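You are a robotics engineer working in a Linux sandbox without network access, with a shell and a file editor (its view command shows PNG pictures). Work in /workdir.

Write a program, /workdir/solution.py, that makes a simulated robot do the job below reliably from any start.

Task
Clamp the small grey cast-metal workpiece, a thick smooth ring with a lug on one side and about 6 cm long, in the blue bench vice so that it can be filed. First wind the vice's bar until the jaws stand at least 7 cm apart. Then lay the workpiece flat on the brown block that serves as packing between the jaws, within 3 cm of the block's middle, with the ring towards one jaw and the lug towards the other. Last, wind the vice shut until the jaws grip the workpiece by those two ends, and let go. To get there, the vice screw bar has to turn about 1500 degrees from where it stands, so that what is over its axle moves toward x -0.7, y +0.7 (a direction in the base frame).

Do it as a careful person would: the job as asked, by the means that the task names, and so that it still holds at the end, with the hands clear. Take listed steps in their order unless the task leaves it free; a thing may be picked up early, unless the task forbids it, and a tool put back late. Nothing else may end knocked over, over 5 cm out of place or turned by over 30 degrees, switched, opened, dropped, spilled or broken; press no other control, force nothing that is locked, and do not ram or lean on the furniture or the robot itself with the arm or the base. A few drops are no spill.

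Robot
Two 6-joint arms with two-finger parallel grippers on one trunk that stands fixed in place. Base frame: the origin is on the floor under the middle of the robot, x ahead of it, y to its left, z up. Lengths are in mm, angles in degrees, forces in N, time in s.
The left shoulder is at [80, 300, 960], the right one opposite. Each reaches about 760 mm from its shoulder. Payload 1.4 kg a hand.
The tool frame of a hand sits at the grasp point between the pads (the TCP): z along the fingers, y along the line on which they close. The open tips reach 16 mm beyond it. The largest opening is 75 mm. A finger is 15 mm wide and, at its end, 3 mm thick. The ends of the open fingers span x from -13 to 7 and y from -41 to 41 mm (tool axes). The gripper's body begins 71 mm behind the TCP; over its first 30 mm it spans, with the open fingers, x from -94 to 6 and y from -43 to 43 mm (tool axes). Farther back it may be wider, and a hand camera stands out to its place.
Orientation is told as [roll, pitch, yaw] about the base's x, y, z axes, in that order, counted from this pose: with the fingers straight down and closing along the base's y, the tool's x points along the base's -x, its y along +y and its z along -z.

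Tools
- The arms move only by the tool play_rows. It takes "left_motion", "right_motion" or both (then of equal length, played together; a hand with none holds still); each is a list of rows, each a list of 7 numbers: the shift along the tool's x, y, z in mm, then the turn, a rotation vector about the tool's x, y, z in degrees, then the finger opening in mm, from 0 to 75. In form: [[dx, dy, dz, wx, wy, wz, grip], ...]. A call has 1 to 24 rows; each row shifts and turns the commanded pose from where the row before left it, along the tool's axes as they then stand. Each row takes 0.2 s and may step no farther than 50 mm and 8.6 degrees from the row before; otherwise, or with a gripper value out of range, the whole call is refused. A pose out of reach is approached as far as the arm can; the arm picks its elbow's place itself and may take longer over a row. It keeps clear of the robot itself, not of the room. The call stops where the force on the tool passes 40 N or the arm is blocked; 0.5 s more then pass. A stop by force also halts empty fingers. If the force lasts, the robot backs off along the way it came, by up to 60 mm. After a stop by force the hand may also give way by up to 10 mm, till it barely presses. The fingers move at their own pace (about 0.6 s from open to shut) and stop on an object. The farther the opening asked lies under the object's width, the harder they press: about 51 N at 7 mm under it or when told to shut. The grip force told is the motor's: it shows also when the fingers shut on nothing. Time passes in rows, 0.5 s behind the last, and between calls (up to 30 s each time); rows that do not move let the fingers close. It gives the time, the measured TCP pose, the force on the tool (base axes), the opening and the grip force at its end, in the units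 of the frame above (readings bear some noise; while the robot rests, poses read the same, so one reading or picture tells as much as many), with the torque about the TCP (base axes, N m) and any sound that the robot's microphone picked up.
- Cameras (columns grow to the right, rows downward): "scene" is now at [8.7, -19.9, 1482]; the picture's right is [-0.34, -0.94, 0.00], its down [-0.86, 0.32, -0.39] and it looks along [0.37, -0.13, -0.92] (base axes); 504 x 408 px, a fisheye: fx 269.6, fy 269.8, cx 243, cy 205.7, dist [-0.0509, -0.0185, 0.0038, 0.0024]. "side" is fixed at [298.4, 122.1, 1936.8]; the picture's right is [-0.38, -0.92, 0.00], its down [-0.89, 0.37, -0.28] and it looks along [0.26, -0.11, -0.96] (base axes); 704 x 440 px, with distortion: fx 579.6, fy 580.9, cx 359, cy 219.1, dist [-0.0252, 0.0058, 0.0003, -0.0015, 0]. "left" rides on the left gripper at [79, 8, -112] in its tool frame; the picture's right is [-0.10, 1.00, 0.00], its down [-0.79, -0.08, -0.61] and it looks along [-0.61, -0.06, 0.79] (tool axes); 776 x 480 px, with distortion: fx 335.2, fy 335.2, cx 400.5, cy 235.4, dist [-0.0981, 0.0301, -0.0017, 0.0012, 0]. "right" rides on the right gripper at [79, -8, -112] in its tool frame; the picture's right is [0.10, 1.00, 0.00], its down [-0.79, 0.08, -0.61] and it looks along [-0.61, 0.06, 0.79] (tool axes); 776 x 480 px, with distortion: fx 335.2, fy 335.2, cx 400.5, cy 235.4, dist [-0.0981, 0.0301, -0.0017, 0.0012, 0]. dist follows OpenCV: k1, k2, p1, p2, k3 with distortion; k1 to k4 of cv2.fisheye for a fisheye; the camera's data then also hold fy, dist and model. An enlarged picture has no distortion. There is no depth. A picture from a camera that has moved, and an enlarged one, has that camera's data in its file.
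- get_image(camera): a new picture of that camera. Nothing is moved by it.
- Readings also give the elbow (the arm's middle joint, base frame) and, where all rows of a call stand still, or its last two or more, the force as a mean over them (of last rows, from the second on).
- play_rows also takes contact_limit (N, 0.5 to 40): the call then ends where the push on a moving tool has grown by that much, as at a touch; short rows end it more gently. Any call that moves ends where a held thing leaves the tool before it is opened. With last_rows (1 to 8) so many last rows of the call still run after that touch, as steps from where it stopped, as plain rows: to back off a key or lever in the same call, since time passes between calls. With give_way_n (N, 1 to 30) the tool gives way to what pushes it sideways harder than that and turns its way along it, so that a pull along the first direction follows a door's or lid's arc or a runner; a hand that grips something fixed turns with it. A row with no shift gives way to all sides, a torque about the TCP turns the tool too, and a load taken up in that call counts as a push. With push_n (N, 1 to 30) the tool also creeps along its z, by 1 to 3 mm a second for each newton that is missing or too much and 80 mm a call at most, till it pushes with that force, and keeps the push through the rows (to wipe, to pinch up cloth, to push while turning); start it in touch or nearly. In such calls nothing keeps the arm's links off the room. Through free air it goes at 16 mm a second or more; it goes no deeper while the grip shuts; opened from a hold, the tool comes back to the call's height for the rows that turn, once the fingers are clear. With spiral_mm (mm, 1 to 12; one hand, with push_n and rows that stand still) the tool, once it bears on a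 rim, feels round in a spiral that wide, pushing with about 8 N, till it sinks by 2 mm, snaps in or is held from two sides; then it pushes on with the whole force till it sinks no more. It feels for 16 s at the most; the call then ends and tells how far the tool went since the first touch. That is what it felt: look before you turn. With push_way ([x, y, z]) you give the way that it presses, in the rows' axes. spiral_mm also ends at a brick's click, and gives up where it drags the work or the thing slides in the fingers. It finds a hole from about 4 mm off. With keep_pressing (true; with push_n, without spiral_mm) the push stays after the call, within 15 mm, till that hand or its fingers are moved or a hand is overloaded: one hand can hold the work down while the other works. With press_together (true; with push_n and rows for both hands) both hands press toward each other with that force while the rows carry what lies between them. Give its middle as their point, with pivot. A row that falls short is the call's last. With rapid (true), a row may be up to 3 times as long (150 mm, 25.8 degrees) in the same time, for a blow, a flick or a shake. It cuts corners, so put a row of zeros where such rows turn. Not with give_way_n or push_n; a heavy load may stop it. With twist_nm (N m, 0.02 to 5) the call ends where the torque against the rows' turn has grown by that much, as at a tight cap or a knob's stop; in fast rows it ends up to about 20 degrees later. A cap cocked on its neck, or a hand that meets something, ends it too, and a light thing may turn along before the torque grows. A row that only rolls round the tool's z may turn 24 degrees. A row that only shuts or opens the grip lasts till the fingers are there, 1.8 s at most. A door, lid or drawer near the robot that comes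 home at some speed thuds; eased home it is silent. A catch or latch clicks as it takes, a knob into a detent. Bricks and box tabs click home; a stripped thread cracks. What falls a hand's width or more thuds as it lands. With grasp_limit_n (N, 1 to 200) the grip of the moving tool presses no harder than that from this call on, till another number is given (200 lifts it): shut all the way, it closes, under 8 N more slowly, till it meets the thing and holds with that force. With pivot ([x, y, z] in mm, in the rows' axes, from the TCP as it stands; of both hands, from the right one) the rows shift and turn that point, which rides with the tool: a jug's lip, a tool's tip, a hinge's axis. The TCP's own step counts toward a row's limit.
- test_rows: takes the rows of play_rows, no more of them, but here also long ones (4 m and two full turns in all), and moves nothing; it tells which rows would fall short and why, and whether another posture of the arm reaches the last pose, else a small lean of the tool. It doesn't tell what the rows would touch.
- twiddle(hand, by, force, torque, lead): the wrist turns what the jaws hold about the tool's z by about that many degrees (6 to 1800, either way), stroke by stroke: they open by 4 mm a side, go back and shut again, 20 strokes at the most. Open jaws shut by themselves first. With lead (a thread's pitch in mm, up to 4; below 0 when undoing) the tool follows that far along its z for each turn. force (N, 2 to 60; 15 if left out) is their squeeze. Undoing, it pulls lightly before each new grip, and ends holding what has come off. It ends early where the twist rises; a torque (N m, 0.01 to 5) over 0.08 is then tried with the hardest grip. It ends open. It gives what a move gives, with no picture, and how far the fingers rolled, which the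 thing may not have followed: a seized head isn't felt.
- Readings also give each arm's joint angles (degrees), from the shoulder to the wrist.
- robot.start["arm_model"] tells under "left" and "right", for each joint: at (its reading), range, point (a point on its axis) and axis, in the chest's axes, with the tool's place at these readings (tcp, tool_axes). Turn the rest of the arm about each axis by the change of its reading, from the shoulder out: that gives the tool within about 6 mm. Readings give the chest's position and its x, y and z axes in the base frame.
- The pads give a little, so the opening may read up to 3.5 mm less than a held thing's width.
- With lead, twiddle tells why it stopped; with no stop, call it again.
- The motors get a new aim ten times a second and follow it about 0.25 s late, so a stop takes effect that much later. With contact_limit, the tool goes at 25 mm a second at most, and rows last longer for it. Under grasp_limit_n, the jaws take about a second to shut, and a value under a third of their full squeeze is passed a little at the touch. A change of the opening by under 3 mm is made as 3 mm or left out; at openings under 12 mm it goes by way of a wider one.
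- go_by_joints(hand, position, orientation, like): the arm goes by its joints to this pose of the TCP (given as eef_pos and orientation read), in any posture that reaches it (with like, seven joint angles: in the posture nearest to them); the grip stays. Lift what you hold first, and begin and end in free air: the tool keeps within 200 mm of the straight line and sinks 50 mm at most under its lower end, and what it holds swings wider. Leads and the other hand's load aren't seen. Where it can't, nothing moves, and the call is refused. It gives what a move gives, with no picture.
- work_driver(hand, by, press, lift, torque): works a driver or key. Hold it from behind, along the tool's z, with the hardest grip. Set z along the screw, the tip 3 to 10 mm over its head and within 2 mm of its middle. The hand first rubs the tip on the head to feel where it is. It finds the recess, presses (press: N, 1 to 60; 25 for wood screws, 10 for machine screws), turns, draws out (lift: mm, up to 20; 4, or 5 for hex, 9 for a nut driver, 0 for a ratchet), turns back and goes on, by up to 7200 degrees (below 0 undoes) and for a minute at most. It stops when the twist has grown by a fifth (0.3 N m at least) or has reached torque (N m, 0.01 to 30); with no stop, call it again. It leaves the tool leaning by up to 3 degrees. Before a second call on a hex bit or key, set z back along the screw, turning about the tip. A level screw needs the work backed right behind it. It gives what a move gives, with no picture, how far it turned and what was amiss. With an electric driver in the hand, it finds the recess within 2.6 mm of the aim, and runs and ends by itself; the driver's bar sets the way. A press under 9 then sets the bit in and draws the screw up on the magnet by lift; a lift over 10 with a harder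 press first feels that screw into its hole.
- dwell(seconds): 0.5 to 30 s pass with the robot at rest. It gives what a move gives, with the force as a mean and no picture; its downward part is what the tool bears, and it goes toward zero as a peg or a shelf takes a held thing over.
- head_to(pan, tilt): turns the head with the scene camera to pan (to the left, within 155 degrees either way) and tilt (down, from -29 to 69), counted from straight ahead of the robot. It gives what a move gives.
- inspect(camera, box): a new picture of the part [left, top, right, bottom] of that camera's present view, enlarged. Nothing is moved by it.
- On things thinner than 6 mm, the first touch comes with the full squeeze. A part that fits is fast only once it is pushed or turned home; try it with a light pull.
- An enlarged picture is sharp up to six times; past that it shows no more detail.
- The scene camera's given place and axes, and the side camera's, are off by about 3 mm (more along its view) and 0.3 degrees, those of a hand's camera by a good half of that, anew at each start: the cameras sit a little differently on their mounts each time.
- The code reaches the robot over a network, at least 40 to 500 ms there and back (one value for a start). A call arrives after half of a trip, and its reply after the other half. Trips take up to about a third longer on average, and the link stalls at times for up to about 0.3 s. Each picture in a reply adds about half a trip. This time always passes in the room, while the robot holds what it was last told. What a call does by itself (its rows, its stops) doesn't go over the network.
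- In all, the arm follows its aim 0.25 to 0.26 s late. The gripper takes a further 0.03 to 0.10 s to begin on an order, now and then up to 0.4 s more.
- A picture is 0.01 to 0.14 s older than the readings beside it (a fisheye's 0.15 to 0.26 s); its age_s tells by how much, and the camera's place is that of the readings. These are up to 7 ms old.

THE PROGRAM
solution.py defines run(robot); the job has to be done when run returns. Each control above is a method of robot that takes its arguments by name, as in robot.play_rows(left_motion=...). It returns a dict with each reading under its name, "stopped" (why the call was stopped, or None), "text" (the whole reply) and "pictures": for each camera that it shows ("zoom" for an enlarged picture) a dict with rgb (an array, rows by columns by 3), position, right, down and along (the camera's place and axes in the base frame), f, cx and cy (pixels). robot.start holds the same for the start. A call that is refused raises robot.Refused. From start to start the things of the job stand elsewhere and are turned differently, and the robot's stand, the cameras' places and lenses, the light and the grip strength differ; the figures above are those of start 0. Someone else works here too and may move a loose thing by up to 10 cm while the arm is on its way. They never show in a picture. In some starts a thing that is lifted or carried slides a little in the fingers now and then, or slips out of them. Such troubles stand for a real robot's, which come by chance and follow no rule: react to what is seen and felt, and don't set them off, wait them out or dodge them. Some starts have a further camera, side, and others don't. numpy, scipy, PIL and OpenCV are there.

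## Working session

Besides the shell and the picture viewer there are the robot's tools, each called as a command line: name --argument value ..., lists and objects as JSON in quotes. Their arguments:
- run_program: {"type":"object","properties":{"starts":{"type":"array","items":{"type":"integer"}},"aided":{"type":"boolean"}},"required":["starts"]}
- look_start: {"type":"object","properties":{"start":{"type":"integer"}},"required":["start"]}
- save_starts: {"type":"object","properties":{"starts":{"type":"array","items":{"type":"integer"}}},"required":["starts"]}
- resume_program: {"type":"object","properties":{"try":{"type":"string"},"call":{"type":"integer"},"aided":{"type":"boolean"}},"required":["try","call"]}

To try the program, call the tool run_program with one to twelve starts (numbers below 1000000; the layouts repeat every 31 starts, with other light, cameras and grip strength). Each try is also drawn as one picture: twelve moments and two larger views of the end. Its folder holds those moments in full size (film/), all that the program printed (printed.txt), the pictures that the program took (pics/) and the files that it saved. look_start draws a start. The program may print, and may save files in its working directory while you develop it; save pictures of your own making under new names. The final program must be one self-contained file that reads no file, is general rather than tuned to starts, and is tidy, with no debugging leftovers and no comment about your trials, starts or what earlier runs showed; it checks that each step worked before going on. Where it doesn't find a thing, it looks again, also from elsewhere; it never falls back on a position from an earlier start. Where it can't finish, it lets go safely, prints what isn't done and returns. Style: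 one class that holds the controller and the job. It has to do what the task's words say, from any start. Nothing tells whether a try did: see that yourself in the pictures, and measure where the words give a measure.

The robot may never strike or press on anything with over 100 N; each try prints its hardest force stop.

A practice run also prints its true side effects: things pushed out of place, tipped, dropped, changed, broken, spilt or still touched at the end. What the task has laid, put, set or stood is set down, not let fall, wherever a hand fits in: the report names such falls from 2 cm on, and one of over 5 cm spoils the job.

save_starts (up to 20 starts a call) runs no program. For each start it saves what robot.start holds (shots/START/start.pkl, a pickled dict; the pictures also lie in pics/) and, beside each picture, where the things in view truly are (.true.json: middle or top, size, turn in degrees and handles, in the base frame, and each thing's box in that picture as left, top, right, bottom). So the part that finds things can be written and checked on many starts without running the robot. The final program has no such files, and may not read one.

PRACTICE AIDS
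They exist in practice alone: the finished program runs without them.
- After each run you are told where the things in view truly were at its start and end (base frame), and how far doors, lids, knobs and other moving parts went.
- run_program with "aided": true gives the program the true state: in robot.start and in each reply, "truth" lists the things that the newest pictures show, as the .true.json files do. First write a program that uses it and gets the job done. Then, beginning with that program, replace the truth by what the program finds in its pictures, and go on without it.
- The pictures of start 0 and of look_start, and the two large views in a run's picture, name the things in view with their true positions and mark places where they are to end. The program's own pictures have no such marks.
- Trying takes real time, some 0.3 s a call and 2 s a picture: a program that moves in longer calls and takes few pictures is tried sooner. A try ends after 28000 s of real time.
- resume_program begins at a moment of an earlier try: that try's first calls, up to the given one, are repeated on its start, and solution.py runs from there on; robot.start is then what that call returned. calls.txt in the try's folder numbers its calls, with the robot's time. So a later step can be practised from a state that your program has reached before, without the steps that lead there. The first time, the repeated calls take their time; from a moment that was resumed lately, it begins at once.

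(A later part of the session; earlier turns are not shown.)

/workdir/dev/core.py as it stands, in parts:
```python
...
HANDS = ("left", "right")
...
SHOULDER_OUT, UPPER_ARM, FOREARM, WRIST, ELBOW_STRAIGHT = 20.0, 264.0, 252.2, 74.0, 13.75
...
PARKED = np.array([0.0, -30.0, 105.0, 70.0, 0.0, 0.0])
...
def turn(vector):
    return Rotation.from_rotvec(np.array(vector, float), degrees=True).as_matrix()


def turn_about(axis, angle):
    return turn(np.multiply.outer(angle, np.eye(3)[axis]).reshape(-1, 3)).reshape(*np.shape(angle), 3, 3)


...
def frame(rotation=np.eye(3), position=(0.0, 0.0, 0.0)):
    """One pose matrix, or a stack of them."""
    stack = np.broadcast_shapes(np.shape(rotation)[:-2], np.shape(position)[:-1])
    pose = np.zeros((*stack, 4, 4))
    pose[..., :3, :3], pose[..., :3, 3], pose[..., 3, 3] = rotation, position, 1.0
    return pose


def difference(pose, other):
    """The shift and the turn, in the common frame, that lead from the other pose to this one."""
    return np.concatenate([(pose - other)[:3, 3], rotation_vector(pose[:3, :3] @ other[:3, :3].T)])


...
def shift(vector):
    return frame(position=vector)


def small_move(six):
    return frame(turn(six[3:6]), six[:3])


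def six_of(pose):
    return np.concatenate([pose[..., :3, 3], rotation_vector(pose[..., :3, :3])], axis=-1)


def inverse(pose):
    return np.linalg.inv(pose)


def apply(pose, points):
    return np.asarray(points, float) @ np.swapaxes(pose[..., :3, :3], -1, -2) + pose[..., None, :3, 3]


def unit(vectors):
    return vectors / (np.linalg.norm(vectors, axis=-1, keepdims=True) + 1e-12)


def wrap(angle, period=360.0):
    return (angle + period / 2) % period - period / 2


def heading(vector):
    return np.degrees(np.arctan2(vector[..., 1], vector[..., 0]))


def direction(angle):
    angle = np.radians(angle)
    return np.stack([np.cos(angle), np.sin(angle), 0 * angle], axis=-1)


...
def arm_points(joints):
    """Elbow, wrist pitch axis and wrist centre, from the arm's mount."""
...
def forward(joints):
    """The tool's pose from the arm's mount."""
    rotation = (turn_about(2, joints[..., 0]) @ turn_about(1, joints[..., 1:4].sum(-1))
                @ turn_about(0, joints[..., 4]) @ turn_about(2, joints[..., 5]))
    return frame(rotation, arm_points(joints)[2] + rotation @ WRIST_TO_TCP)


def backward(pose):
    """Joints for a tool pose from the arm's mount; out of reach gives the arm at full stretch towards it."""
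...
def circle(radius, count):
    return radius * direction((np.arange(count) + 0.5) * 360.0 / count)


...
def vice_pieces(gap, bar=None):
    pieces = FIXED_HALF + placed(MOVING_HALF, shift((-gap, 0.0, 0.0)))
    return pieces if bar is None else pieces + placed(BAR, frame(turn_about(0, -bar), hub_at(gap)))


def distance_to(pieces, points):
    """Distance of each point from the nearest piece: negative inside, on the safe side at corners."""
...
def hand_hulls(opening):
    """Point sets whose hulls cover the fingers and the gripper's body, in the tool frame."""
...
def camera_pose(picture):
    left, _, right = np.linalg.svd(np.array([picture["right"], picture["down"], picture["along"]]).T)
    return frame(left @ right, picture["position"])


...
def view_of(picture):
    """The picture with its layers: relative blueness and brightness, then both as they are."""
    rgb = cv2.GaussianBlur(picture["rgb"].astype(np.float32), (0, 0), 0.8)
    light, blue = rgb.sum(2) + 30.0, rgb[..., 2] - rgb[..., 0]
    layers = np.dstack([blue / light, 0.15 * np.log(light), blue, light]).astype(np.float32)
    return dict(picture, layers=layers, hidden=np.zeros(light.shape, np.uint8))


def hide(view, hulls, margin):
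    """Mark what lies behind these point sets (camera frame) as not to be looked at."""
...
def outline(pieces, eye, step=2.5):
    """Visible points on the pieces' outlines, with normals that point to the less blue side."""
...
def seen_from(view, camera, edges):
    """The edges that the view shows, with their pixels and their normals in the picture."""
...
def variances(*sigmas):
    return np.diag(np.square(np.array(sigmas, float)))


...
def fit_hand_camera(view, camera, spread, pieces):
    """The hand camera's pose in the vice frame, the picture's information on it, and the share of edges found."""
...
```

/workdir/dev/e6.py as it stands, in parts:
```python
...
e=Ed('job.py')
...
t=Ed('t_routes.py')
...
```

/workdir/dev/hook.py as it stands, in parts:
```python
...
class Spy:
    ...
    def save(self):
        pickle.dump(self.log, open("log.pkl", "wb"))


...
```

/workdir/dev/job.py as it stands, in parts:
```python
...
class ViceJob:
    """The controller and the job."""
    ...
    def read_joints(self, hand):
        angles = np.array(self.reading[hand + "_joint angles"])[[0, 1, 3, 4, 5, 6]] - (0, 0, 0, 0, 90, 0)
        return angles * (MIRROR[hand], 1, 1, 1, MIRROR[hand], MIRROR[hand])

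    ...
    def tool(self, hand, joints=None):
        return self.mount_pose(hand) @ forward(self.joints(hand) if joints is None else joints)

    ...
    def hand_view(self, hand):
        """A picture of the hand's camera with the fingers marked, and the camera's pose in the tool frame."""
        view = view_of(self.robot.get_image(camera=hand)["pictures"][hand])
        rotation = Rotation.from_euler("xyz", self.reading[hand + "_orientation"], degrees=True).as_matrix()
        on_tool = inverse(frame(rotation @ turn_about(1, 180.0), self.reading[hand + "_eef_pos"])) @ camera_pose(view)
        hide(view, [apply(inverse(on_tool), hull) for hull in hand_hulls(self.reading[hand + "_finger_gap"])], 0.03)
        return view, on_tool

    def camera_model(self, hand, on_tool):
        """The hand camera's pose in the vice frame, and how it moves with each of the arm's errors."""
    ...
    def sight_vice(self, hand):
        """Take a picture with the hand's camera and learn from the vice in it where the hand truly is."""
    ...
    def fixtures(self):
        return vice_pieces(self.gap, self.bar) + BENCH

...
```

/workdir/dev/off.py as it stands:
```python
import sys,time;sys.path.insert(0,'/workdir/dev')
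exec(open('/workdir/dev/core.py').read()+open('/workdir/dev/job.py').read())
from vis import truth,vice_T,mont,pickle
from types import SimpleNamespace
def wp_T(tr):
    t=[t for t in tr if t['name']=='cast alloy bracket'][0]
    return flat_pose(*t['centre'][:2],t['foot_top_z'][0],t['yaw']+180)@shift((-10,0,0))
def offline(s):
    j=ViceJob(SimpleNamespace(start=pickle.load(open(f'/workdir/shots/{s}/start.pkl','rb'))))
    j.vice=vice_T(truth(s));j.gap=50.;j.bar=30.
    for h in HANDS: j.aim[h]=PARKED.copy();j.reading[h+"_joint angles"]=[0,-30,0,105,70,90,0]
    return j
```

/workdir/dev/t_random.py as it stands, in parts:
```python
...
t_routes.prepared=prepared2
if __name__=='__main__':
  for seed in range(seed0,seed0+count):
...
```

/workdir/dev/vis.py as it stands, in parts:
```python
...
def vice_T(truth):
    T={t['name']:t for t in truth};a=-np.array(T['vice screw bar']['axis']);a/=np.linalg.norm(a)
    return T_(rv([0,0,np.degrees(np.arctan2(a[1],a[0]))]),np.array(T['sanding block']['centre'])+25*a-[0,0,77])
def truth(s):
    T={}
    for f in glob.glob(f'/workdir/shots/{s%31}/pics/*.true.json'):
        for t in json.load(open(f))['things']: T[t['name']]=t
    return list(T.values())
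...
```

```bash
cd /workdir/dev && cat > t_ml.py <<'EOF'
from off import *
from scipy.optimize import minimize
np.set_printoptions(precision=2,suppress=True,linewidth=200)
S=pickle.load(open('sight2_0.pkl','rb'))+pickle.load(open('sight2_1.pkl','rb'))
seqs={}
for s in S:
    lay=int(s['run'].split('start')[1])%31
    seen,info,found=s['fits'][0]
    if s['held'] and lay in(17,24) and s['camera'][2,3]>120:
        if s['camera'][2,3]<137: continue
        if lay==17: seen,info,found=s['fits'][3]
    if found<=0.55: continue
    def pose(e): return inverse(s['vice'])@shift(s['mount']+e[6:])@forward(s['read']+e[:6])@s['on_tool']
    cam=pose(s['error'])
    H=np.array([six_of(inverse(cam)@pose(s['error']+0.01*a))/0.01 for a in np.eye(9)]).T
    y=six_of(inverse(cam)@seen)+H@s['error']
    R=np.linalg.inv(info+1e-5*np.eye(6))
    # tcp shift in the vice frame for a camera move
    back=inverse(s['on_tool'])
    J=np.array([((cam@small_move(0.01*a)@back)[:3,3]-(cam@back)[:3,3])/0.01 for a in np.eye(6)]).T
    sight=unit(s['vice'][:3,3]+(0,0,70)-np.array([9,-20,1482.]))
    seqs.setdefault((s['run'],s['hand']),[]).append(dict(H=H,y=y,R=R,J=J,read=s['read'],lay=lay,held=s['held'],sight=sight,z=s['camera'][2,3],run=s['run']))
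weight={}
for k,q in seqs.items(): weight[(q[0]['lay'],k[1])]=weight.get((q[0]['lay'],k[1]),0)+1
def replay(p,show=False):
    init,proc,loose=p[:8],p[8:15],p[15:17]
    tot=0;rows=[]
    for k,q in seqs.items():
        x=np.zeros(9);P=variances(*init[:6],*[init[6]]*3);P[6:,6:]+=init[7]**2*np.outer(q[0]['sight'],q[0]['sight']);last=PARKED
        for i,m in enumerate(q):
            moved=min(np.linalg.norm(m['read']-last)/60,1);last=m['read']
            P=P+moved*variances(*proc[:6],*[proc[6]]*3)
            R=m['R']+variances(*[loose[0]]*3,*[loose[1]]*3)
            C=m['H']@P@m['H'].T+R;r=m['y']-m['H']@x;Ci=np.linalg.inv(C)
            chi=r@Ci@r
            tot+=(0.5*np.linalg.slogdet(C)[1]+0.5*(8+6)*np.log1p(chi/8))/weight[(m['lay'],k[1])]
            K=P@m['H'].T@Ci;dx=K@r;x=x+dx;P=P-K@m['H']@P
            if show: rows.append((m,i,m['J']@m['H']@dx,m['J']@r,x.copy()))
    return rows if show else tot
def report(p):
    rows=replay(p,True)
    for name,f in (('first',lambda m,i:i==0),('later',lambda m,i:i>0),('put on block',lambda m,i:m['held'] and m['z']>135),('L17 put',lambda m,i:m['held'] and m['z']>135 and m['lay']==17),('L24 put',lambda m,i:m['held'] and m['z']>135 and m['lay']==24)):
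        v=np.array([r[3] for r in rows if f(r[0],r[1])]);n=np.linalg.norm(v,axis=1)
        print('  %-14s n=%3d median %.1f 90%% %.1f mean'%(name,len(v),np.median(n),np.percentile(n,90)),v.mean(0))
    print('  L17',[r[4] for r in rows if r[0]['run']=='048_start544' and r[0]['H'] is not None][-5:-2])
p0=np.array([0.6,0.9,1.8,3.5,2,3,5,0.01,0.15,0.3,0.5,1.2,0.8,0.6,1.5,0.5,0.1])
if __name__=='__main__':
    print(replay(p0));report(p0)
    p1=p0.copy();p1[7]=4
    r=minimize(lambda v:replay(np.exp(v)),np.log(p1),method='L-BFGS-B',options=dict(maxiter=25))
    p=np.exp(r.x);print(r.fun,p);report(p)
EOF
OMP_NUM_THREADS=1 timeout 550 python3 t_ml.py
```

```text
1975.3236645771842
  first          n=100 median 10.6 90% 22.9 mean [-3.73  0.77  1.04]
  later          n=555 median 3.3 90% 8.8 mean [ 0.22  0.03 -0.15]
  put on block   n= 55 median 5.0 90% 13.6 mean [ 0.24 -0.96 -1.03]
  L17 put        n=  5 median 22.7 90% 25.2 mean [ 15.27 -15.01  -5.11]
  L24 put        n=  3 median 7.6 90% 8.7 mean [ 5.33  3.49 -4.28]
  L17 [array([ 0.7 , -1.14,  5.85, -9.85,  0.44,  2.4 ,  1.26, -9.  ,  6.69]), array([-0.16,  1.4 ,  0.15,  0.73, -1.36,  0.48, 10.29, -2.44, -2.14]), array([-0.21,  1.17,  0.05,  1.17, -1.42,  0.33, 10.76, -2.57, -1.88])]
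1435.2535426046506 [0.37 0.52 0.33 1.82 1.3  2.09 4.39 5.97 0.19 0.   0.01 0.01 0.   0.07 0.01 0.71 0.08]
  first          n=100 median 10.6 90% 22.9 mean [-3.73  0.77  1.04]
  later          n=555 median 3.0 90% 7.7 mean [ 0.28  0.06 -0.14]
  put on block   n= 55 median 4.8 90% 13.6 mean [ 0.42 -0.98 -0.69]
  L17 put        n=  5 median 24.7 90% 25.8 mean [ 17.32 -14.77  -5.26]
  L24 put        n=  3 median 7.6 90% 7.7 mean [ 4.43  4.1  -3.98]
  L17 [array([  0.13,   1.36,   1.92,  -8.3 ,  -0.2 ,   2.08, -11.91,  -8.1 ,  13.42]), array([-0.12,  0.56,  0.09,  1.63, -1.25,  0.54, 12.54, -2.74, -8.65]), array([-0.23,  0.36,  0.08,  1.99, -1.42,  0.5 , 12.84, -2.58, -8.75])]
```

```bash
cd /workdir/dev && cat > t_ml2.py <<'EOF'
from off import *
from scipy.optimize import minimize
np.set_printoptions(precision=2,suppress=True,linewidth=200)
S=pickle.load(open('sight2_0.pkl','rb'))+pickle.load(open('sight2_1.pkl','rb'))
G=dict(j0=[0],j1=[1],j2=[2],j3=[3],j4=[4],j5=[5],mount=[6,7,8],toolshift=[9,10,11],toolturn=[12,13,14],tilt=[15,16],links=[17,18,19],sag1=[20],sag2=[21],sag3=[22],gain=[23,24,25,26,27,28],sight=[29],camshift=[30,31,32],camturn=[33,34,35])
N=36
seqs={}
for s in S:
    lay=int(s['run'].split('start')[1])%31
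    seen,info,found=s['fits'][0]
    if s['held'] and lay in(17,24) and s['camera'][2,3]>120:
        if s['camera'][2,3]<137: continue
        if lay==17: seen,info,found=s['fits'][3]
    if found<=0.55: continue
    sight=unit(s['vice'][:3,3]+(0,0,70)-np.array([9,-20,1482.]))
    q=s['read'];el,wr,wc=arm_points(q);tcp=forward(q)[:3,3];out=direction(q[0]);com=(wc+tcp)/2
    arms=np.array([(com@out+el@out*0.5+wr@out*0.5)/1000,((com-el)@out+0.3*(wr-el)@out)/400,(com-wr)@out/150])
    def pose(e):
        qq=q+e[:6]+e[23:29]*(q-(0,30,80,30,0,0))/100;qq[1:4]+=e[20:23]*arms
        el,wr,wc=arm_points(qq)
        links=e[17]*unit(el-SHOULDER_OUT*direction(qq[0]))+e[18]*unit(wr-el)+e[19]*unit(wc-wr)
        return inverse(s['vice'])@shift(s['mount']+e[6:9]+e[29]*sight)@frame(turn((*e[15:17],0)))@shift(links)@forward(qq)@small_move(e[9:15])@s['on_tool']@small_move(e[30:36])
    e0=np.r_[s['error'],np.zeros(N-9)]
    cam=pose(e0)
    H=np.array([six_of(inverse(cam)@pose(e0+0.01*a))/0.01 for a in np.eye(N)]).T
    y=six_of(inverse(cam)@seen)+H@e0
    back=inverse(s['on_tool'])
    J=np.array([((cam@small_move(0.01*a)@back)[:3,3]-(cam@back)[:3,3])/0.01 for a in np.eye(6)]).T
    seqs.setdefault((s['run'],s['hand']),[]).append(dict(H=H,y=y,R=np.linalg.inv(info+1e-5*np.eye(6)),J=J,read=q,lay=lay,held=s['held'],z=s['camera'][2,3],run=s['run']))
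weight={}
for k,q in seqs.items(): weight[(q[0]['lay'],k[1])]=weight.get((q[0]['lay'],k[1]),0)+1
names=list(G)
def replay(p,show=False):
    sig=np.zeros(N)
    for n,v in zip(names,p): sig[G[n]]=v
    play,loose=p[len(names):len(names)+2],p[-2:]
    tot=0;rows=[]
    for k,q in seqs.items():
        x=np.zeros(N);P=np.diag(sig**2)
        for i,m in enumerate(q):
            H=m['H']
            R=m['R']+variances(*[loose[0]]*3,*[loose[1]]*3)+H[:,:6]@variances(play[0],*[play[1]]*5)@H[:,:6].T
            C=H@P@H.T+R;r=m['y']-H@x;Ci=np.linalg.inv(C)
            chi=r@Ci@r
            tot+=(0.5*np.linalg.slogdet(C)[1]+0.5*(8+6)*np.log1p(chi/8))/weight[(m['lay'],k[1])]
            K=P@H.T@Ci;x=x+K@r;P=P-K@H@P
            if show: rows.append((m,i,chi,m['J']@r,x.copy()))
    return rows if show else tot
def report(p):
    rows=replay(p,True)
    for name,f in (('later',lambda m,i:i>0),('put on block',lambda m,i:m['held'] and m['z']>135),('L17 put',lambda m,i:m['held'] and m['z']>135 and m['lay']==17),('L24 put',lambda m,i:m['held'] and m['z']>135 and m['lay']==24)):
        v=np.array([r[3] for r in rows if f(r[0],r[1])]);n=np.linalg.norm(v,axis=1)
        print('  %-14s n=%3d median %.1f 90%% %.1f mean'%(name,len(v),np.median(n),np.percentile(n,90)),v.mean(0))
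if __name__=='__main__':
    p1=np.array([.4,.5,.5,1.8,1.3,2,3,1,1,.2,1,.3,.3,.5,.3,5,1,.2, .15,.05,.5,.08])
    r=minimize(lambda v:replay(np.exp(v)),np.log(p1),method='L-BFGS-B',options=dict(maxiter=30))
    p=np.exp(r.x);print(r.fun,{n:round(v,2) for n,v in zip(names+['play0','play','lp','lr'],p.tolist())});report(p)
    np.save('ml2.npy',p)
EOF
OMP_NUM_THREADS=1 timeout 550 python3 t_ml2.py
```

```text
1191.1188568163122 {'j0': 0.31, 'j1': 0.6, 'j2': 0.33, 'j3': 1.74, 'j4': 1.32, 'j5': 2.04, 'mount': 4.25, 'toolshift': 1.38, 'toolturn': 0.03, 'tilt': 0.45, 'links': 1.26, 'sag1': 0.32, 'sag2': 0.01, 'sag3': 0.91, 'gain': 0.33, 'sight': 6.17, 'camshift': 1.3, 'camturn': 0.21, 'play0': 0.07, 'play': 0.03, 'lp': 0.03, 'lr': 0.0}
  later          n=555 median 2.5 90% 7.4 mean [ 0.44  0.05 -0.18]
  put on block   n= 55 median 4.7 90% 13.6 mean [ 0.98 -0.62 -0.5 ]
  L17 put        n=  5 median 25.8 90% 27.2 mean [ 19.36 -15.92  -4.29]
  L24 put        n=  3 median 7.8 90% 7.9 mean [ 5.97  3.81 -2.59]
```

```bash
cd /workdir/dev && cat > t_fk.py <<'EOF'
from off import *
np.set_printoptions(precision=1,suppress=True,linewidth=200)
L=pickle.load(open('/workdir/runs/048_start802483/log.pkl','rb'))
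j=offline(17)
for e in L[88:108]:
    r=e['reply']
    if 'right_eef_pos' not in r: continue
    j.reading=r;q=j.read_joints('right')
    T=shift(j.mount['right'])@forward(q)
    R=frame(Rotation.from_euler("xyz",r["right_orientation"],degrees=True).as_matrix()@turn_about(1,180.),r['right_eef_pos'])
    tr=[t['centre'] for t in r.get('truth',[]) if t['name']=='cast alloy bracket']
    print(e['n'],q,difference(R,T)[:3],r['chest position'],np.array(r['right_eef_pos']),tr,np.array(r['right_ft_force']))
EOF
OMP_NUM_THREADS=1 python3 t_fk.py
```

```text
89 [38.9 48.9 69.2 -1.6  4.4 -0.9] [-0.1  0.3  0.5] [0.2, -0.0, 959.9] [580.8 103.3 925.1] [[616.0, 134.0, 877.0]] [-0.1  1.4  3.5]
91 [38.7 57.9 59.4 -1.3  4.5 -0.9] [-0.4  0.1 -0.4] [0.2, -0.0, 959.9] [603.  117.8 896.1] [[616.0, 134.0, 877.0]] [-11.4  -9.5   0.7]
92 [38.2 65.1 49.6  1.6  4.9 -0.8] [-0.6  0.2 -0.6] [0.2, -0.0, 959.9] [620.7 123.1 877. ] [[616.0, 134.0, 877.0]] [-11.2  -9.    1.5]
93 [38.1 70.8 41.8  3.2  4.8 -0.8] [ 0.3 -0.3  0.4] [0.2, -0.0, 959.9] [632.2 129.7 864.5] [[616.0, 134.0, 877.0]] [-10.2  -7.2   0.3]
94 [37.9 71.3 40.5  4.1  4.2 -0.8] [ 0.3 -0.4  0.1] [0.2, -0.0, 959.9] [633.5 129.7 865.1] [[616.0, 134.0, 877.0]] [-8.  -5.7  2.2]
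95 [37.8 71.3 40.7  3.6  4.2 -0.8] [-0.6  0.2 -0.1] [0.1, -0.0, 959.9] [633.9 129.6 865. ] [[616.0, 134.0, 877.0]] [3.8 3.9 2.6]
96 [37.9 71.3 40.9  3.3  4.4 -0.8] [-0.3 -0.2 -0.3] [0.2, -0.0, 959.9] [633.9 129.8 864.3] [[616.0, 134.0, 877.0]] [-7.9 -5.2  0.6]
97 [37.9 71.3 41.   3.2  4.8 -0.9] [-0.2 -0.2  0.8] [0.2, -0.0, 959.9] [634.6 128.8 865. ] [[619.0, 127.0, 877.0]] [3.  2.1 1.3]
98 [37.9 68.7 40.9  4.7  4.7 -0.8] [-0.6  0.6 -0.6] [0.2, -0.0, 959.9] [634.3 130.1 890.8] [[619.0, 127.0, 902.0]] [ 2.4  0.9 -2.4]
99 [20.8 63.6 16.7 44.6 -9.7 -9.2] [-0.1 -0.3  0.3] [0.2, -0.0, 959.9] [ 668.7  -46.4 1005.6] [[667.0, -48.0, 1018.0]] [-3.8 -1.  -0.3]
101 [ 20.9  57.   37.4  23.1 -15.   -9.9] [-0.3 -0.2  0.2] [0.2, -0.0, 959.9] [682.5 -24.  997.2] [[673.0, -31.0, 1008.0]] [15.3  5.3  1.7]
102 [ 20.9  55.9  38.3  21.9 -15.2 -10.1] [-0.3  0.6 -0.3] [0.2, -0.0, 959.9] [ 682.8  -22.7 1006.6] [[673.0, -30.0, 1018.0]] [14.6  4.7  2.3]
103 [ 21.   55.9  37.7  22.1 -15.3 -10.1] [-0.1 -0.9 -0.2] [0.2, -0.0, 959.9] [ 682.9  -22.6 1010.6] [[673.0, -30.0, 1022.0]] [-2.  -0.7 -3. ]
104 [ 20.9  55.9  38.6  21.4 -15.4 -10. ] [-0.3  0.3 -0.6] [0.2, -0.0, 959.9] [ 683.1  -22.2 1005.7] [[673.0, -29.0, 1018.0]] [-11.3  -4.4  -4.4]
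105 [ 20.9  57.4  37.2  22.5 -15.5 -10.1] [-0.2  0.3  0.6] [0.2, -0.0, 959.9] [683.9 -21.7 996.7] [[674.0, -28.0, 1009.0]] [-9.6 -3.6 -2.3]
106 [ 21.   58.9  38.5  21.6 -15.5  -9.9] [-0.1 -0.3  0. ] [0.2, -0.0, 959.9] [683.8 -20.9 971.8] [[675.0, -28.0, 983.0]] [7.1 2.3 3.4]
107 [ 21.   59.4  37.5  22.3 -15.5  -9.9] [-0.1 -0.  -0.7] [0.2, -0.0, 959.9] [684.1 -20.5 970.6] [[670.0, -29.0, 969.0]] [-7.5 -3.9 -1.9]
108 [ 19.7  42.1  58.6  19.1 -16.7 -10.2] [0.  0.1 0.1] [0.2, -0.0, 959.9] [ 641.3  -48.8 1014.7] [[670.0, -29.0, 969.0]] [5.2 2.3 1.2]
```

```bash
cd /workdir/dev && python3 - <<'EOF'
t=open('t_ml2.py').read()
t=t.replace("camturn=[33,34,35])\nN=36","camturn=[33,34,35],refturn=[36,37,38],refshift=[39,40,41],nomturn=[42,43,44],nomshift=[45,46,47])\nN=48\n"
"def jinv(q): return np.linalg.inv(np.array([difference(forward(q+0.01*a),forward(q))/0.01 for a in np.eye(6)]).T)\n"
"J0={}\nfor lay in range(31):\n    j=ViceJob(SimpleNamespace(start=pickle.load(open(f'/workdir/shots/{lay}/start.pkl','rb'))))\n    for h in HANDS: J0[lay,h]=jinv(j.read_joints(h))\n"
"JN=jinv(np.array([0,17,105,58,0,0.]))\n")
t=t.replace("qq[1:4]+=e[20:23]*arms","qq[1:4]+=e[20:23]*arms;qq+=J0[lay,s['hand']]@np.r_[e[39:42],e[36:39]]+JN@np.r_[e[45:48],e[42:45]]")
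t=t.replace("p1=np.array([.4,.5,.5,1.8,1.3,2,3,1,1,.2,1,.3,.3,.5,.3,5,1,.2, .15,.05,.5,.08])","p1=np.array([.3,.5,.3,1,1,2,2,1,.1,.3,1,.3,.1,.5,.3,6,1.3,.2, 1,2,1,2, .07,.03,.1,.02])")
open('t_ml3.py','w').write(t.replace('ml2.npy','ml3.npy'))
EOF
OMP_NUM_THREADS=1 timeout 570 python3 t_ml3.py
```

```text
1182.793727161262 {'j0': 0.0, 'j1': 0.69, 'j2': 0.0, 'j3': 1.68, 'j4': 0.98, 'j5': 1.94, 'mount': 4.09, 'toolshift': 1.34, 'toolturn': 0.02, 'tilt': 0.46, 'links': 1.16, 'sag1': 0.26, 'sag2': 0.0, 'sag3': 0.84, 'gain': 0.34, 'sight': 6.34, 'camshift': 1.23, 'camturn': 0.21, 'refturn': 0.01, 'refshift': 0.0, 'nomturn': 0.64, 'nomshift': 0.0, 'play0': 0.07, 'play': 0.03, 'lp': 0.03, 'lr': 0.0}
  later          n=555 median 2.5 90% 7.5 mean [ 0.43  0.07 -0.2 ]
  put on block   n= 55 median 4.5 90% 13.6 mean [ 0.95 -0.54 -0.57]
  L17 put        n=  5 median 24.2 90% 26.0 mean [ 18.02 -15.3   -4.2 ]
  L24 put        n=  3 median 8.1 90% 8.2 mean [ 6.28  3.91 -2.62]
```

```bash
cd /workdir/dev && cat > t_l17.py <<'EOF'
from off import *
from scipy.optimize import least_squares
np.set_printoptions(precision=1,suppress=True,linewidth=200)
S=pickle.load(open('sight2_0.pkl','rb'))+pickle.load(open('sight2_1.pkl','rb'))
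for lay,hand in ((17,'right'),(24,'right'),(17,'left'),(5,'left'),(14,'right'),(14,'left')):
  V=vice_T(truth(lay));D=[]
  for s in S:
    if int(s['run'].split('start')[1])%31!=lay or s['hand']!=hand: continue
    seen,info,found=s['fits'][0]
    if s['held'] and lay in(17,24) and s['camera'][2,3]>120:
        if s['camera'][2,3]<137: continue
        if lay==17: seen,info,found=s['fits'][3]
    if found>0.6: D.append((s,seen,info))
  if not D: continue
  def miss(e,s,seen):
    T=inverse(V)@shift(s['mount']+e[6:9])@forward(s['read']+e[:6])
    return difference(seen@inverse(s['on_tool']),T)
  def res(e):
    out=[]
    for s,seen,info in D:
        cam=inverse(V)@shift(s['mount']+e[6:9])@forward(s['read']+e[:6])@s['on_tool']
        W=np.linalg.cholesky(np.linalg.inv(np.linalg.inv(info+1e-5*np.eye(6))+variances(1.5,1.5,1.5,.2,.2,.2)))
        out.append(W.T@six_of(inverse(cam)@seen))
    return np.r_[np.concatenate(out),e[6:9]/20,e[:6]/20]
  r=least_squares(res,np.zeros(9));print(lay,hand,len(D),r.x,'rms %.2f'%np.sqrt(np.mean(r.fun**2)))
  if (lay,hand)==(17,'right'):
    for s,seen,info in D[:14]: print('   ',s['run'][4:],s['read'],'raw',miss(np.zeros(9),s,seen),'left',miss(r.x,s,seen))
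EOF
OMP_NUM_THREADS=1 python3 t_l17.py
```

```text
17 right 64 [  1.5   1.    3.1  -9.3   1.1   2.7 -12.5 -14.1  22.3] rms 1.80
    start802483 [ 14.4  29.8 123.8 -53.6  -9.8  72.8] raw [-21.2  14.9  28.1  -1.5  -6.3  -0.3] left [-2.1  2.8 -3.1 -1.4 -1.  -0.4]
    start802483 [ 11.2  51.1 112.7 -58.  -13.3  70.9] raw [-20.9  12.3  29.5  -0.8  -5.4  -0.3] left [-2.4 -0.8 -2.  -0.3 -0.3 -0.1]
    start802483 [38.9 48.9 69.2 -1.6  4.4 -0.9] raw [-9.6 18.1 21.3  1.7 -5.6  0.5] left [-2.7  4.3  1.7  0.2 -0.1  1.1]
    start802483 [20.8 63.6 16.7 44.6 -9.7 -9.2] raw [14.3 -4.3 16.5 -1.  -2.4 -8. ] left [ 5.8 -9.  -0.6 -0.3  2.6 -7.1]
    start802483 [ 13.   29.1 122.8 -47.2 -14.4  68.2] raw [-18.5  11.5  28.7  -0.7  -5.3   0.1] left [-1.6  0.4 -1.  -0.4 -0.3  0.2]
    start802483 [  9.8  50.4 118.3 -63.5 -14.5  69.3] raw [-20.4  13.5  29.8  -0.8  -5.6  -0.1] left [-1.3  0.3 -3.1 -0.2 -0.6  0.1]
    start802483 [ 14.1  31.2 118.8 -44.6  -9.7  70.2] raw [-17.7  11.1  28.4  -0.6  -5.9  -0.4] left [-1.3  0.1 -1.1 -0.3 -0.6 -0.1]
    start802483 [ 11.2  50.6 114.7 -58.9 -13.3  69.9] raw [-19.4  13.1  29.4  -0.6  -5.4  -0.3] left [-0.9  0.1 -2.5 -0.  -0.3  0. ]
    start606 [ 15.   28.8 123.1 -52.1  -9.6  72.9] raw [-18.3  16.6  33.2  -0.1  -5.4  -0.1] left [ 0.7  4.6  2.3 -0.  -0.1 -0.1]
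    start606 [ 11.5  52.5 113.3 -61.  -12.6  70.2] raw [-17.6  14.   32.6  -0.6  -5.4  -0.2] left [ 1.6  0.5  0.4 -0.2 -0.3  0. ]
    start606 [36.9 53.8 62.7 -0.2  1.6 -1.9] raw [-5.7 15.4 21.2  2.2 -5.  -0.3] left [0.7 1.6 1.9 0.8 0.4 0.4]
    start606 [ 20.7  62.2  18.2  43.5 -10.8 -10. ] raw [14.6  0.1 13.8 -0.  -1.2 -2.1] left [ 6.4 -4.6 -3.5  0.3  3.7 -1.2]
    start606 [ 12.2  28.5 123.9 -48.2 -14.6  68.5] raw [-17.5  15.1  30.6  -1.4  -5.3  -0.6] left [-0.5  4.1  0.8 -1.  -0.2 -0.5]
    start606 [  8.7  50.2 118.8 -62.5 -16.3  69.6] raw [-19.1  14.3  30.6  -0.8  -5.   -0.3] left [-0.4  1.4 -1.9 -0.1 -0.1 -0. ]
24 right 31 [  0.7   2.2  -0.6  -2.9  -0.2   1.2 -10.7 -11.7  15.4] rms 1.31
17 left 37 [-0.3  1.5 -1.8  2.7 -2.   0.4  1.3 -1.7  3.1] rms 0.91
5 left 45 [-0.2  0.5 -0.   1.  -0.9 -0.7 -0.6 -0.2  4.4] rms 1.09
14 left 20 [-0.1  0.8 -0.1 -1.  -0.6 -1.3 -8.9  2.3  5.6] rms 0.80
```

```bash
cd /workdir/dev && cat > t_put8.py <<'EOF'
from off import *
from PIL import Image
import json
np.set_printoptions(precision=1,suppress=True,linewidth=200)
L=pickle.load(open('/workdir/runs/045_start802483/log.pkl','rb'))
pic=json.load(open('/workdir/runs/042_start802483/pics/112_right.json'))
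pic['rgb']=np.array(Image.open('/workdir/runs/042_start802483/pics/112_right.png').convert('RGB'))
print([k for k in pic])
ims=[]
for n in (137,139):
    j=offline(17);vars(j).update(L[137]['state']);hand='right'
    class R:
        def get_image(s,camera): return L[137]['reply']
    j.robot=R();_,on_tool=j.hand_view(hand)
    j.error=L[n]['state']['error'];j.doubt=L[n]['state']['doubt']
    ref=L[137]['reply']['pictures']['right'];pic2=dict(ref,rgb=pic['rgb'],**{k:np.array(pic[k]) for k in('position','right','down','along')})
    view=view_of(pic2);hide(view,[apply(inverse(on_tool),h) for h in hand_hulls(50.)],0.03)
    q=backward(shift(-j.mount[hand])@camera_pose(view)@inverse(on_tool))
    j.reading=dict(j.reading);j.reading['right_joint angles']=[q[0],q[1],0,q[2],q[3],q[4]+90,q[5]]
    j.hand_view=lambda h:(view,on_tool);j.held[hand]=None
    c0,sl=j.camera_model(hand,on_tool);T0=j.tool(hand)
    print('found',fit_hand_camera(view,c0,sl@j.doubt[hand]@sl.T,j.fixtures())[2])
    j.sight_vice(hand);c1,_=j.camera_model(hand,on_tool)
    print(q,c0[:3,3],distance_to(vice_pieces(j.gap),c0[None,:3,3]),T0[:3,3],j.tool(hand)[:3,3])
    im=np.clip((view['rgb']/255.)**0.6*255,0,255).astype(np.uint8).copy()
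    for cam,col in ((c0,(255,0,0)),(c1,(255,255,0))):
        for p in seen_from(view,cam,outline(j.fixtures(),cam[:3,3],2.0))['pixel']: cv2.circle(im,tuple(int(v) for v in p),1,col,-1)
    ims.append(im[:260])
Image.fromarray(np.hstack(ims)).save('/workdir/v/put8.png')
EOF
OMP_NUM_THREADS=1 python3 t_put8.py
```

```text
['position', 'right', 'down', 'along', 'f', 'cx', 'cy', 'fy', 'dist', 'model', 'age_s', 'rgb']
found 0.7209302325581395
[39.2 48.8 69.4 -1.9  5.7 -0.2] [-154.2  216.2   46.6] [145.4] [-22.8 199.6  78.2] [-22.9 199.8  78.2]
found 0.71875
[39.2 48.8 69.4 -1.9  5.7 -0.2] [-154.9  212.7   41.7] [141.9] [-23.6 192.5  71.6] [-22.4 198.   74.4]
```

View /workdir/v/put8.png

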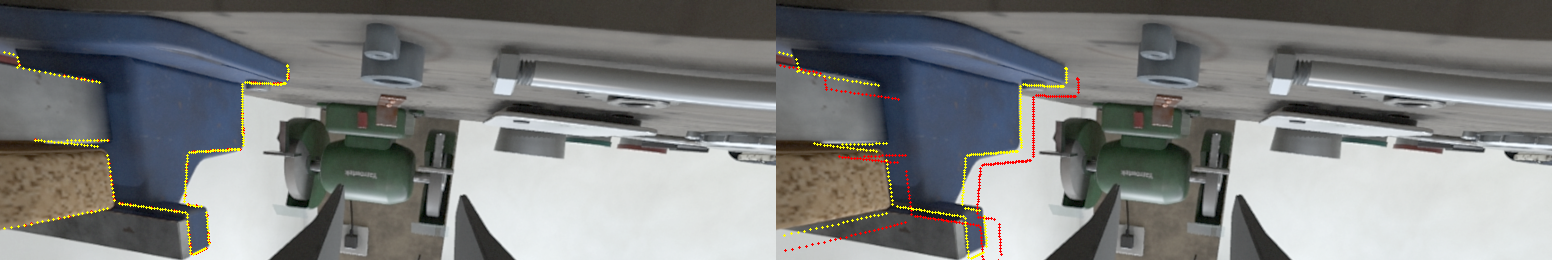

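```bash
cd /workdir && for f in $(ls runs/042_start802483/pics/*right.json | head -14); do python3 -c "
import json,sys;d=json.load(open('$f'));print('$f'[-15:],[round(v) for v in d['position']],end='; ')"; done; echo; grep -n get_image runs/042_start802483/calls.txt | head -14 | tr '\n' ' '
```

```text
/000_right.json [322, -308, 1001]; /019_right.json [429, -78, 936]; /021_right.json [464, -95, 834]; /112_right.json [474, 20, 906]; /123_right.json [586, -120, 986]; /137_right.json [569, -177, 1018]; /163_right.json [485, -152, 1095]; /198_right.json [484, -154, 1099]; /233_right.json [486, -155, 1102]; /267_right.json [486, -157, 1073]; /301_right.json [476, -159, 1078]; 
8:8 11.5 s get_image 11:11 14.3 s get_image 16:16 21.0 s get_image 18:18 22.9 s get_image 54:54 86.1 s get_image 58:58 90.2 s get_image 69:69 115.0 s get_image 79:79 129.0 s get_image 90:90 148.0 s get_image 100:100 162.9 s get_image 112:112 182.8 s get_image 134:134 220.0 s get_image 137:137 227.7 s get_image 140:140 235.1 s get_image 
```

```bash
cd /workdir/dev && sed -i 's/112_right/137_right/g' t_put8.py && OMP_NUM_THREADS=1 python3 t_put8.py
```

```text
['position', 'right', 'down', 'along', 'f', 'cx', 'cy', 'fy', 'dist', 'model', 'age_s', 'rgb']
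found 0.8493150684931506
[ 14.8  47.9  43.8  30.2 -28.7 -17. ] [-223.7    3.   158.4] [98.2] [-91.2  18.3 185.4] [-89.    7.2 181.2]
found 0.8307086614173228
[ 14.8  47.9  43.8  30.2 -28.7 -17. ] [-223.    -0.8  153.4] [93.2] [-89.7  10.8 178.1] [-88.6   7.8 179.8]
```

View /workdir/v/put8.png

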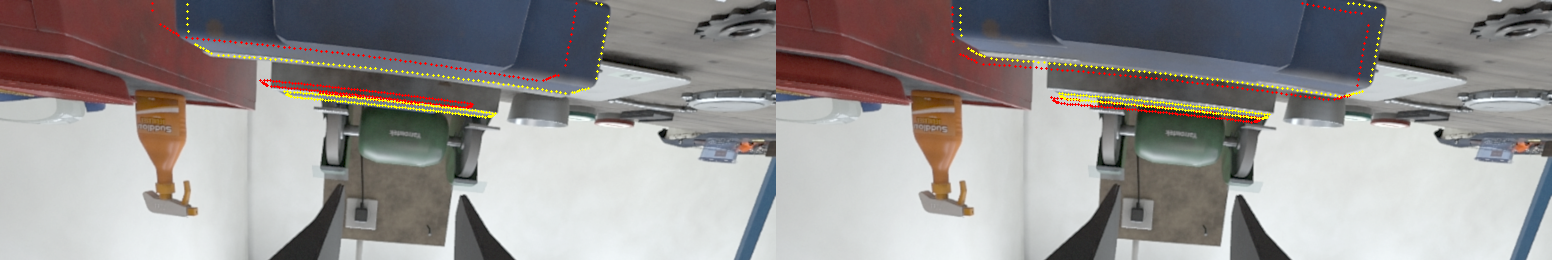

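```bash
cd /workdir/dev && cat > t_put9.py <<'EOF'
from off import *
import glob
np.set_printoptions(precision=0,suppress=True,linewidth=200)
runs=sorted(glob.glob('/workdir/runs/02[247]_*/log.pkl')+glob.glob('/workdir/runs/03[345]_*/log.pkl')+glob.glob('/workdir/runs/04[058]_*/log.pkl'))
rows=[]
for f in runs:
    L=pickle.load(open(f,'rb'));lay=int(f.split('start')[1].split('/')[0])%31
    j=offline(lay);V=j.vice
    for e,nx in zip(L,L[1:]):
        if e['name']!='get_image' or e['kwargs']['camera']=='scene': continue
        hand=e['kwargs']['camera']
        if e['state']['held'][hand] is None: continue
        tr=[t for t in e['reply'].get('truth',[]) if t['name']=='cast alloy bracket']
        if not tr: continue
        vars(j).update(e['state'])
        P0=j.tool(hand)@j.held[hand]
        if P0[2,3]<110: continue
        camz=apply(j.tool(hand),[(79,0,-112)])[0,2]
        j.error=nx['state']['error'];P1=j.tool(hand)@j.held[hand]
        t=apply(inverse(V),[tr[0]['centre']])[0]+(2,0,0)
        dyaw=wrap(tr[0]['yaw']+180-heading(V[:3,0])-heading(P0[:3,0]))
        rows.append((lay,f.split('/')[-2][:3],camz,t-apply(P0,[(10,0,9)])[0],t-apply(P1,[(10,0,9)])[0],dyaw))
for r in sorted(rows,key=lambda r:(r[0],r[1])):
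    if r[0] in(17,24): print('L%d %s z%.0f'%r[:3],'before',r[3],'after',r[4],'yaw %.0f'%r[5])
o=[r for r in rows if r[0] not in(17,24)]
np.set_printoptions(precision=1)
for k in (3,4): v=np.array([r[k] for r in o]);print(len(v),'mean',v.mean(0),'rms',np.sqrt((v**2).mean(0)),'max',abs(v).max(0))
EOF
OMP_NUM_THREADS=1 python3 t_put9.py
```

```text
L17 022 z134 before [ 5. -7. -5.] after [  4. -12.  -1.] yaw -3
L17 045 z130 before [  3. -13.  -1.] after [ 2. -9.  8.] yaw -4
L17 045 z126 before [ 1. -9.  2.] after [ 0. -2.  9.] yaw -5
L17 048 z147 before [  9. -13.  -3.] after [13. -1.  1.] yaw -3
L17 048 z144 before [ 8. -9.  2.] after [  8. -12.   7.] yaw -6
L17 048 z146 before [ 7. -7.  7.] after [ 5. -8.  5.] yaw -8
L17 048 z149 before [ 5. -9. -1.] after [7. 3. 6.] yaw -5
L17 048 z143 before [  7. -10.   2.] after [6. 8. 7.] yaw -3
L24 048 z142 before [11.  6. -3.] after [9. 1. 0.] yaw 0
L24 048 z149 before [11.  4. -2.] after [7. 2. 2.] yaw 0
L24 048 z145 before [11.  4.  2.] after [8. 2. 3.] yaw -0
15 mean [ 1.2  0.6 -0.4] rms [2.3 3.1 1.8] max [6.  5.4 3.6]
15 mean [ 3.5  1.  -0.2] rms [4.1 2.7 1.4] max [6.6 7.1 2.4]
```

```bash
cd /workdir && cat dev/build.sh && wc -l dev/*.py | tail -50 && grep -n "lookout\|LOOKOUT" dev/core.py dev/job.py
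```

```text
#!/bin/bash
# build.sh            -> final file;  build.sh dev/expX.py -> with hook and that experiment's run()
cd /workdir
if [ -z "$1" ]; then cat dev/core.py dev/job.py > solution.py; else cat dev/core.py dev/job.py dev/hook.py "$1" > solution.py; fi
python3 -c "import ast;ast.parse(open('/workdir/solution.py').read())" && wc -l solution.py
    18 dev/t_gap2.py
    17 dev/t_geo.py
    10 dev/t_hand.py
    21 dev/t_hook.py
    21 dev/t_jam.py
    13 dev/t_jam2.py
    18 dev/t_k.py
    27 dev/t_l17.py
     8 dev/t_lay.py
    10 dev/t_log.py
    18 dev/t_look.py
    15 dev/t_meas.py
    51 dev/t_ml.py
    58 dev/t_ml2.py
    65 dev/t_ml3.py
    13 dev/t_moved.py
    10 dev/t_n2.py
    29 dev/t_near.py
     9 dev/t_nudge.py
    12 dev/t_one.py
    30 dev/t_over.py
    26 dev/t_plan.py
    23 dev/t_probe.py
    23 dev/t_probe2.py
    19 dev/t_put.py
    23 dev/t_put2.py
    33 dev/t_put3.py
    27 dev/t_put4.py
    29 dev/t_put5.py
    23 dev/t_put6.py
    25 dev/t_put7.py
    29 dev/t_put8.py
    27 dev/t_put9.py
     4 dev/t_r2.py
    24 dev/t_random.py
    20 dev/t_re.py
    16 dev/t_reach.py
    17 dev/t_route.py
    52 dev/t_routes.py
    10 dev/t_rows.py
    15 dev/t_set.py
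    27 dev/t_skew.py
    29 dev/t_stand.py
    14 dev/t_sum.py
     9 dev/t_tip.py
    12 dev/t_top.py
    10 dev/t_txt.py
    12 dev/t_yaw.py
   130 dev/vis.py
  8704 total
dev/core.py:46:LOOKOUT_TILT = 57.0  # with more lean, the hand's camera is level with the jaws and sees too little of them
dev/core.py:166:def lookout(station):
dev/core.py:169:    return station._replace(tilt=min(station.tilt, LOOKOUT_TILT)) if on_block else station
dev/job.py:728:        hand, pose = station.hand, pinch_pose(*lookout(station)[1:])
dev/job.py:762:        self.travel(hand, self.solve(hand, self.raised(hand, self.setting_pose(lookout(station), yaw), CARRY)), 25.0)
```

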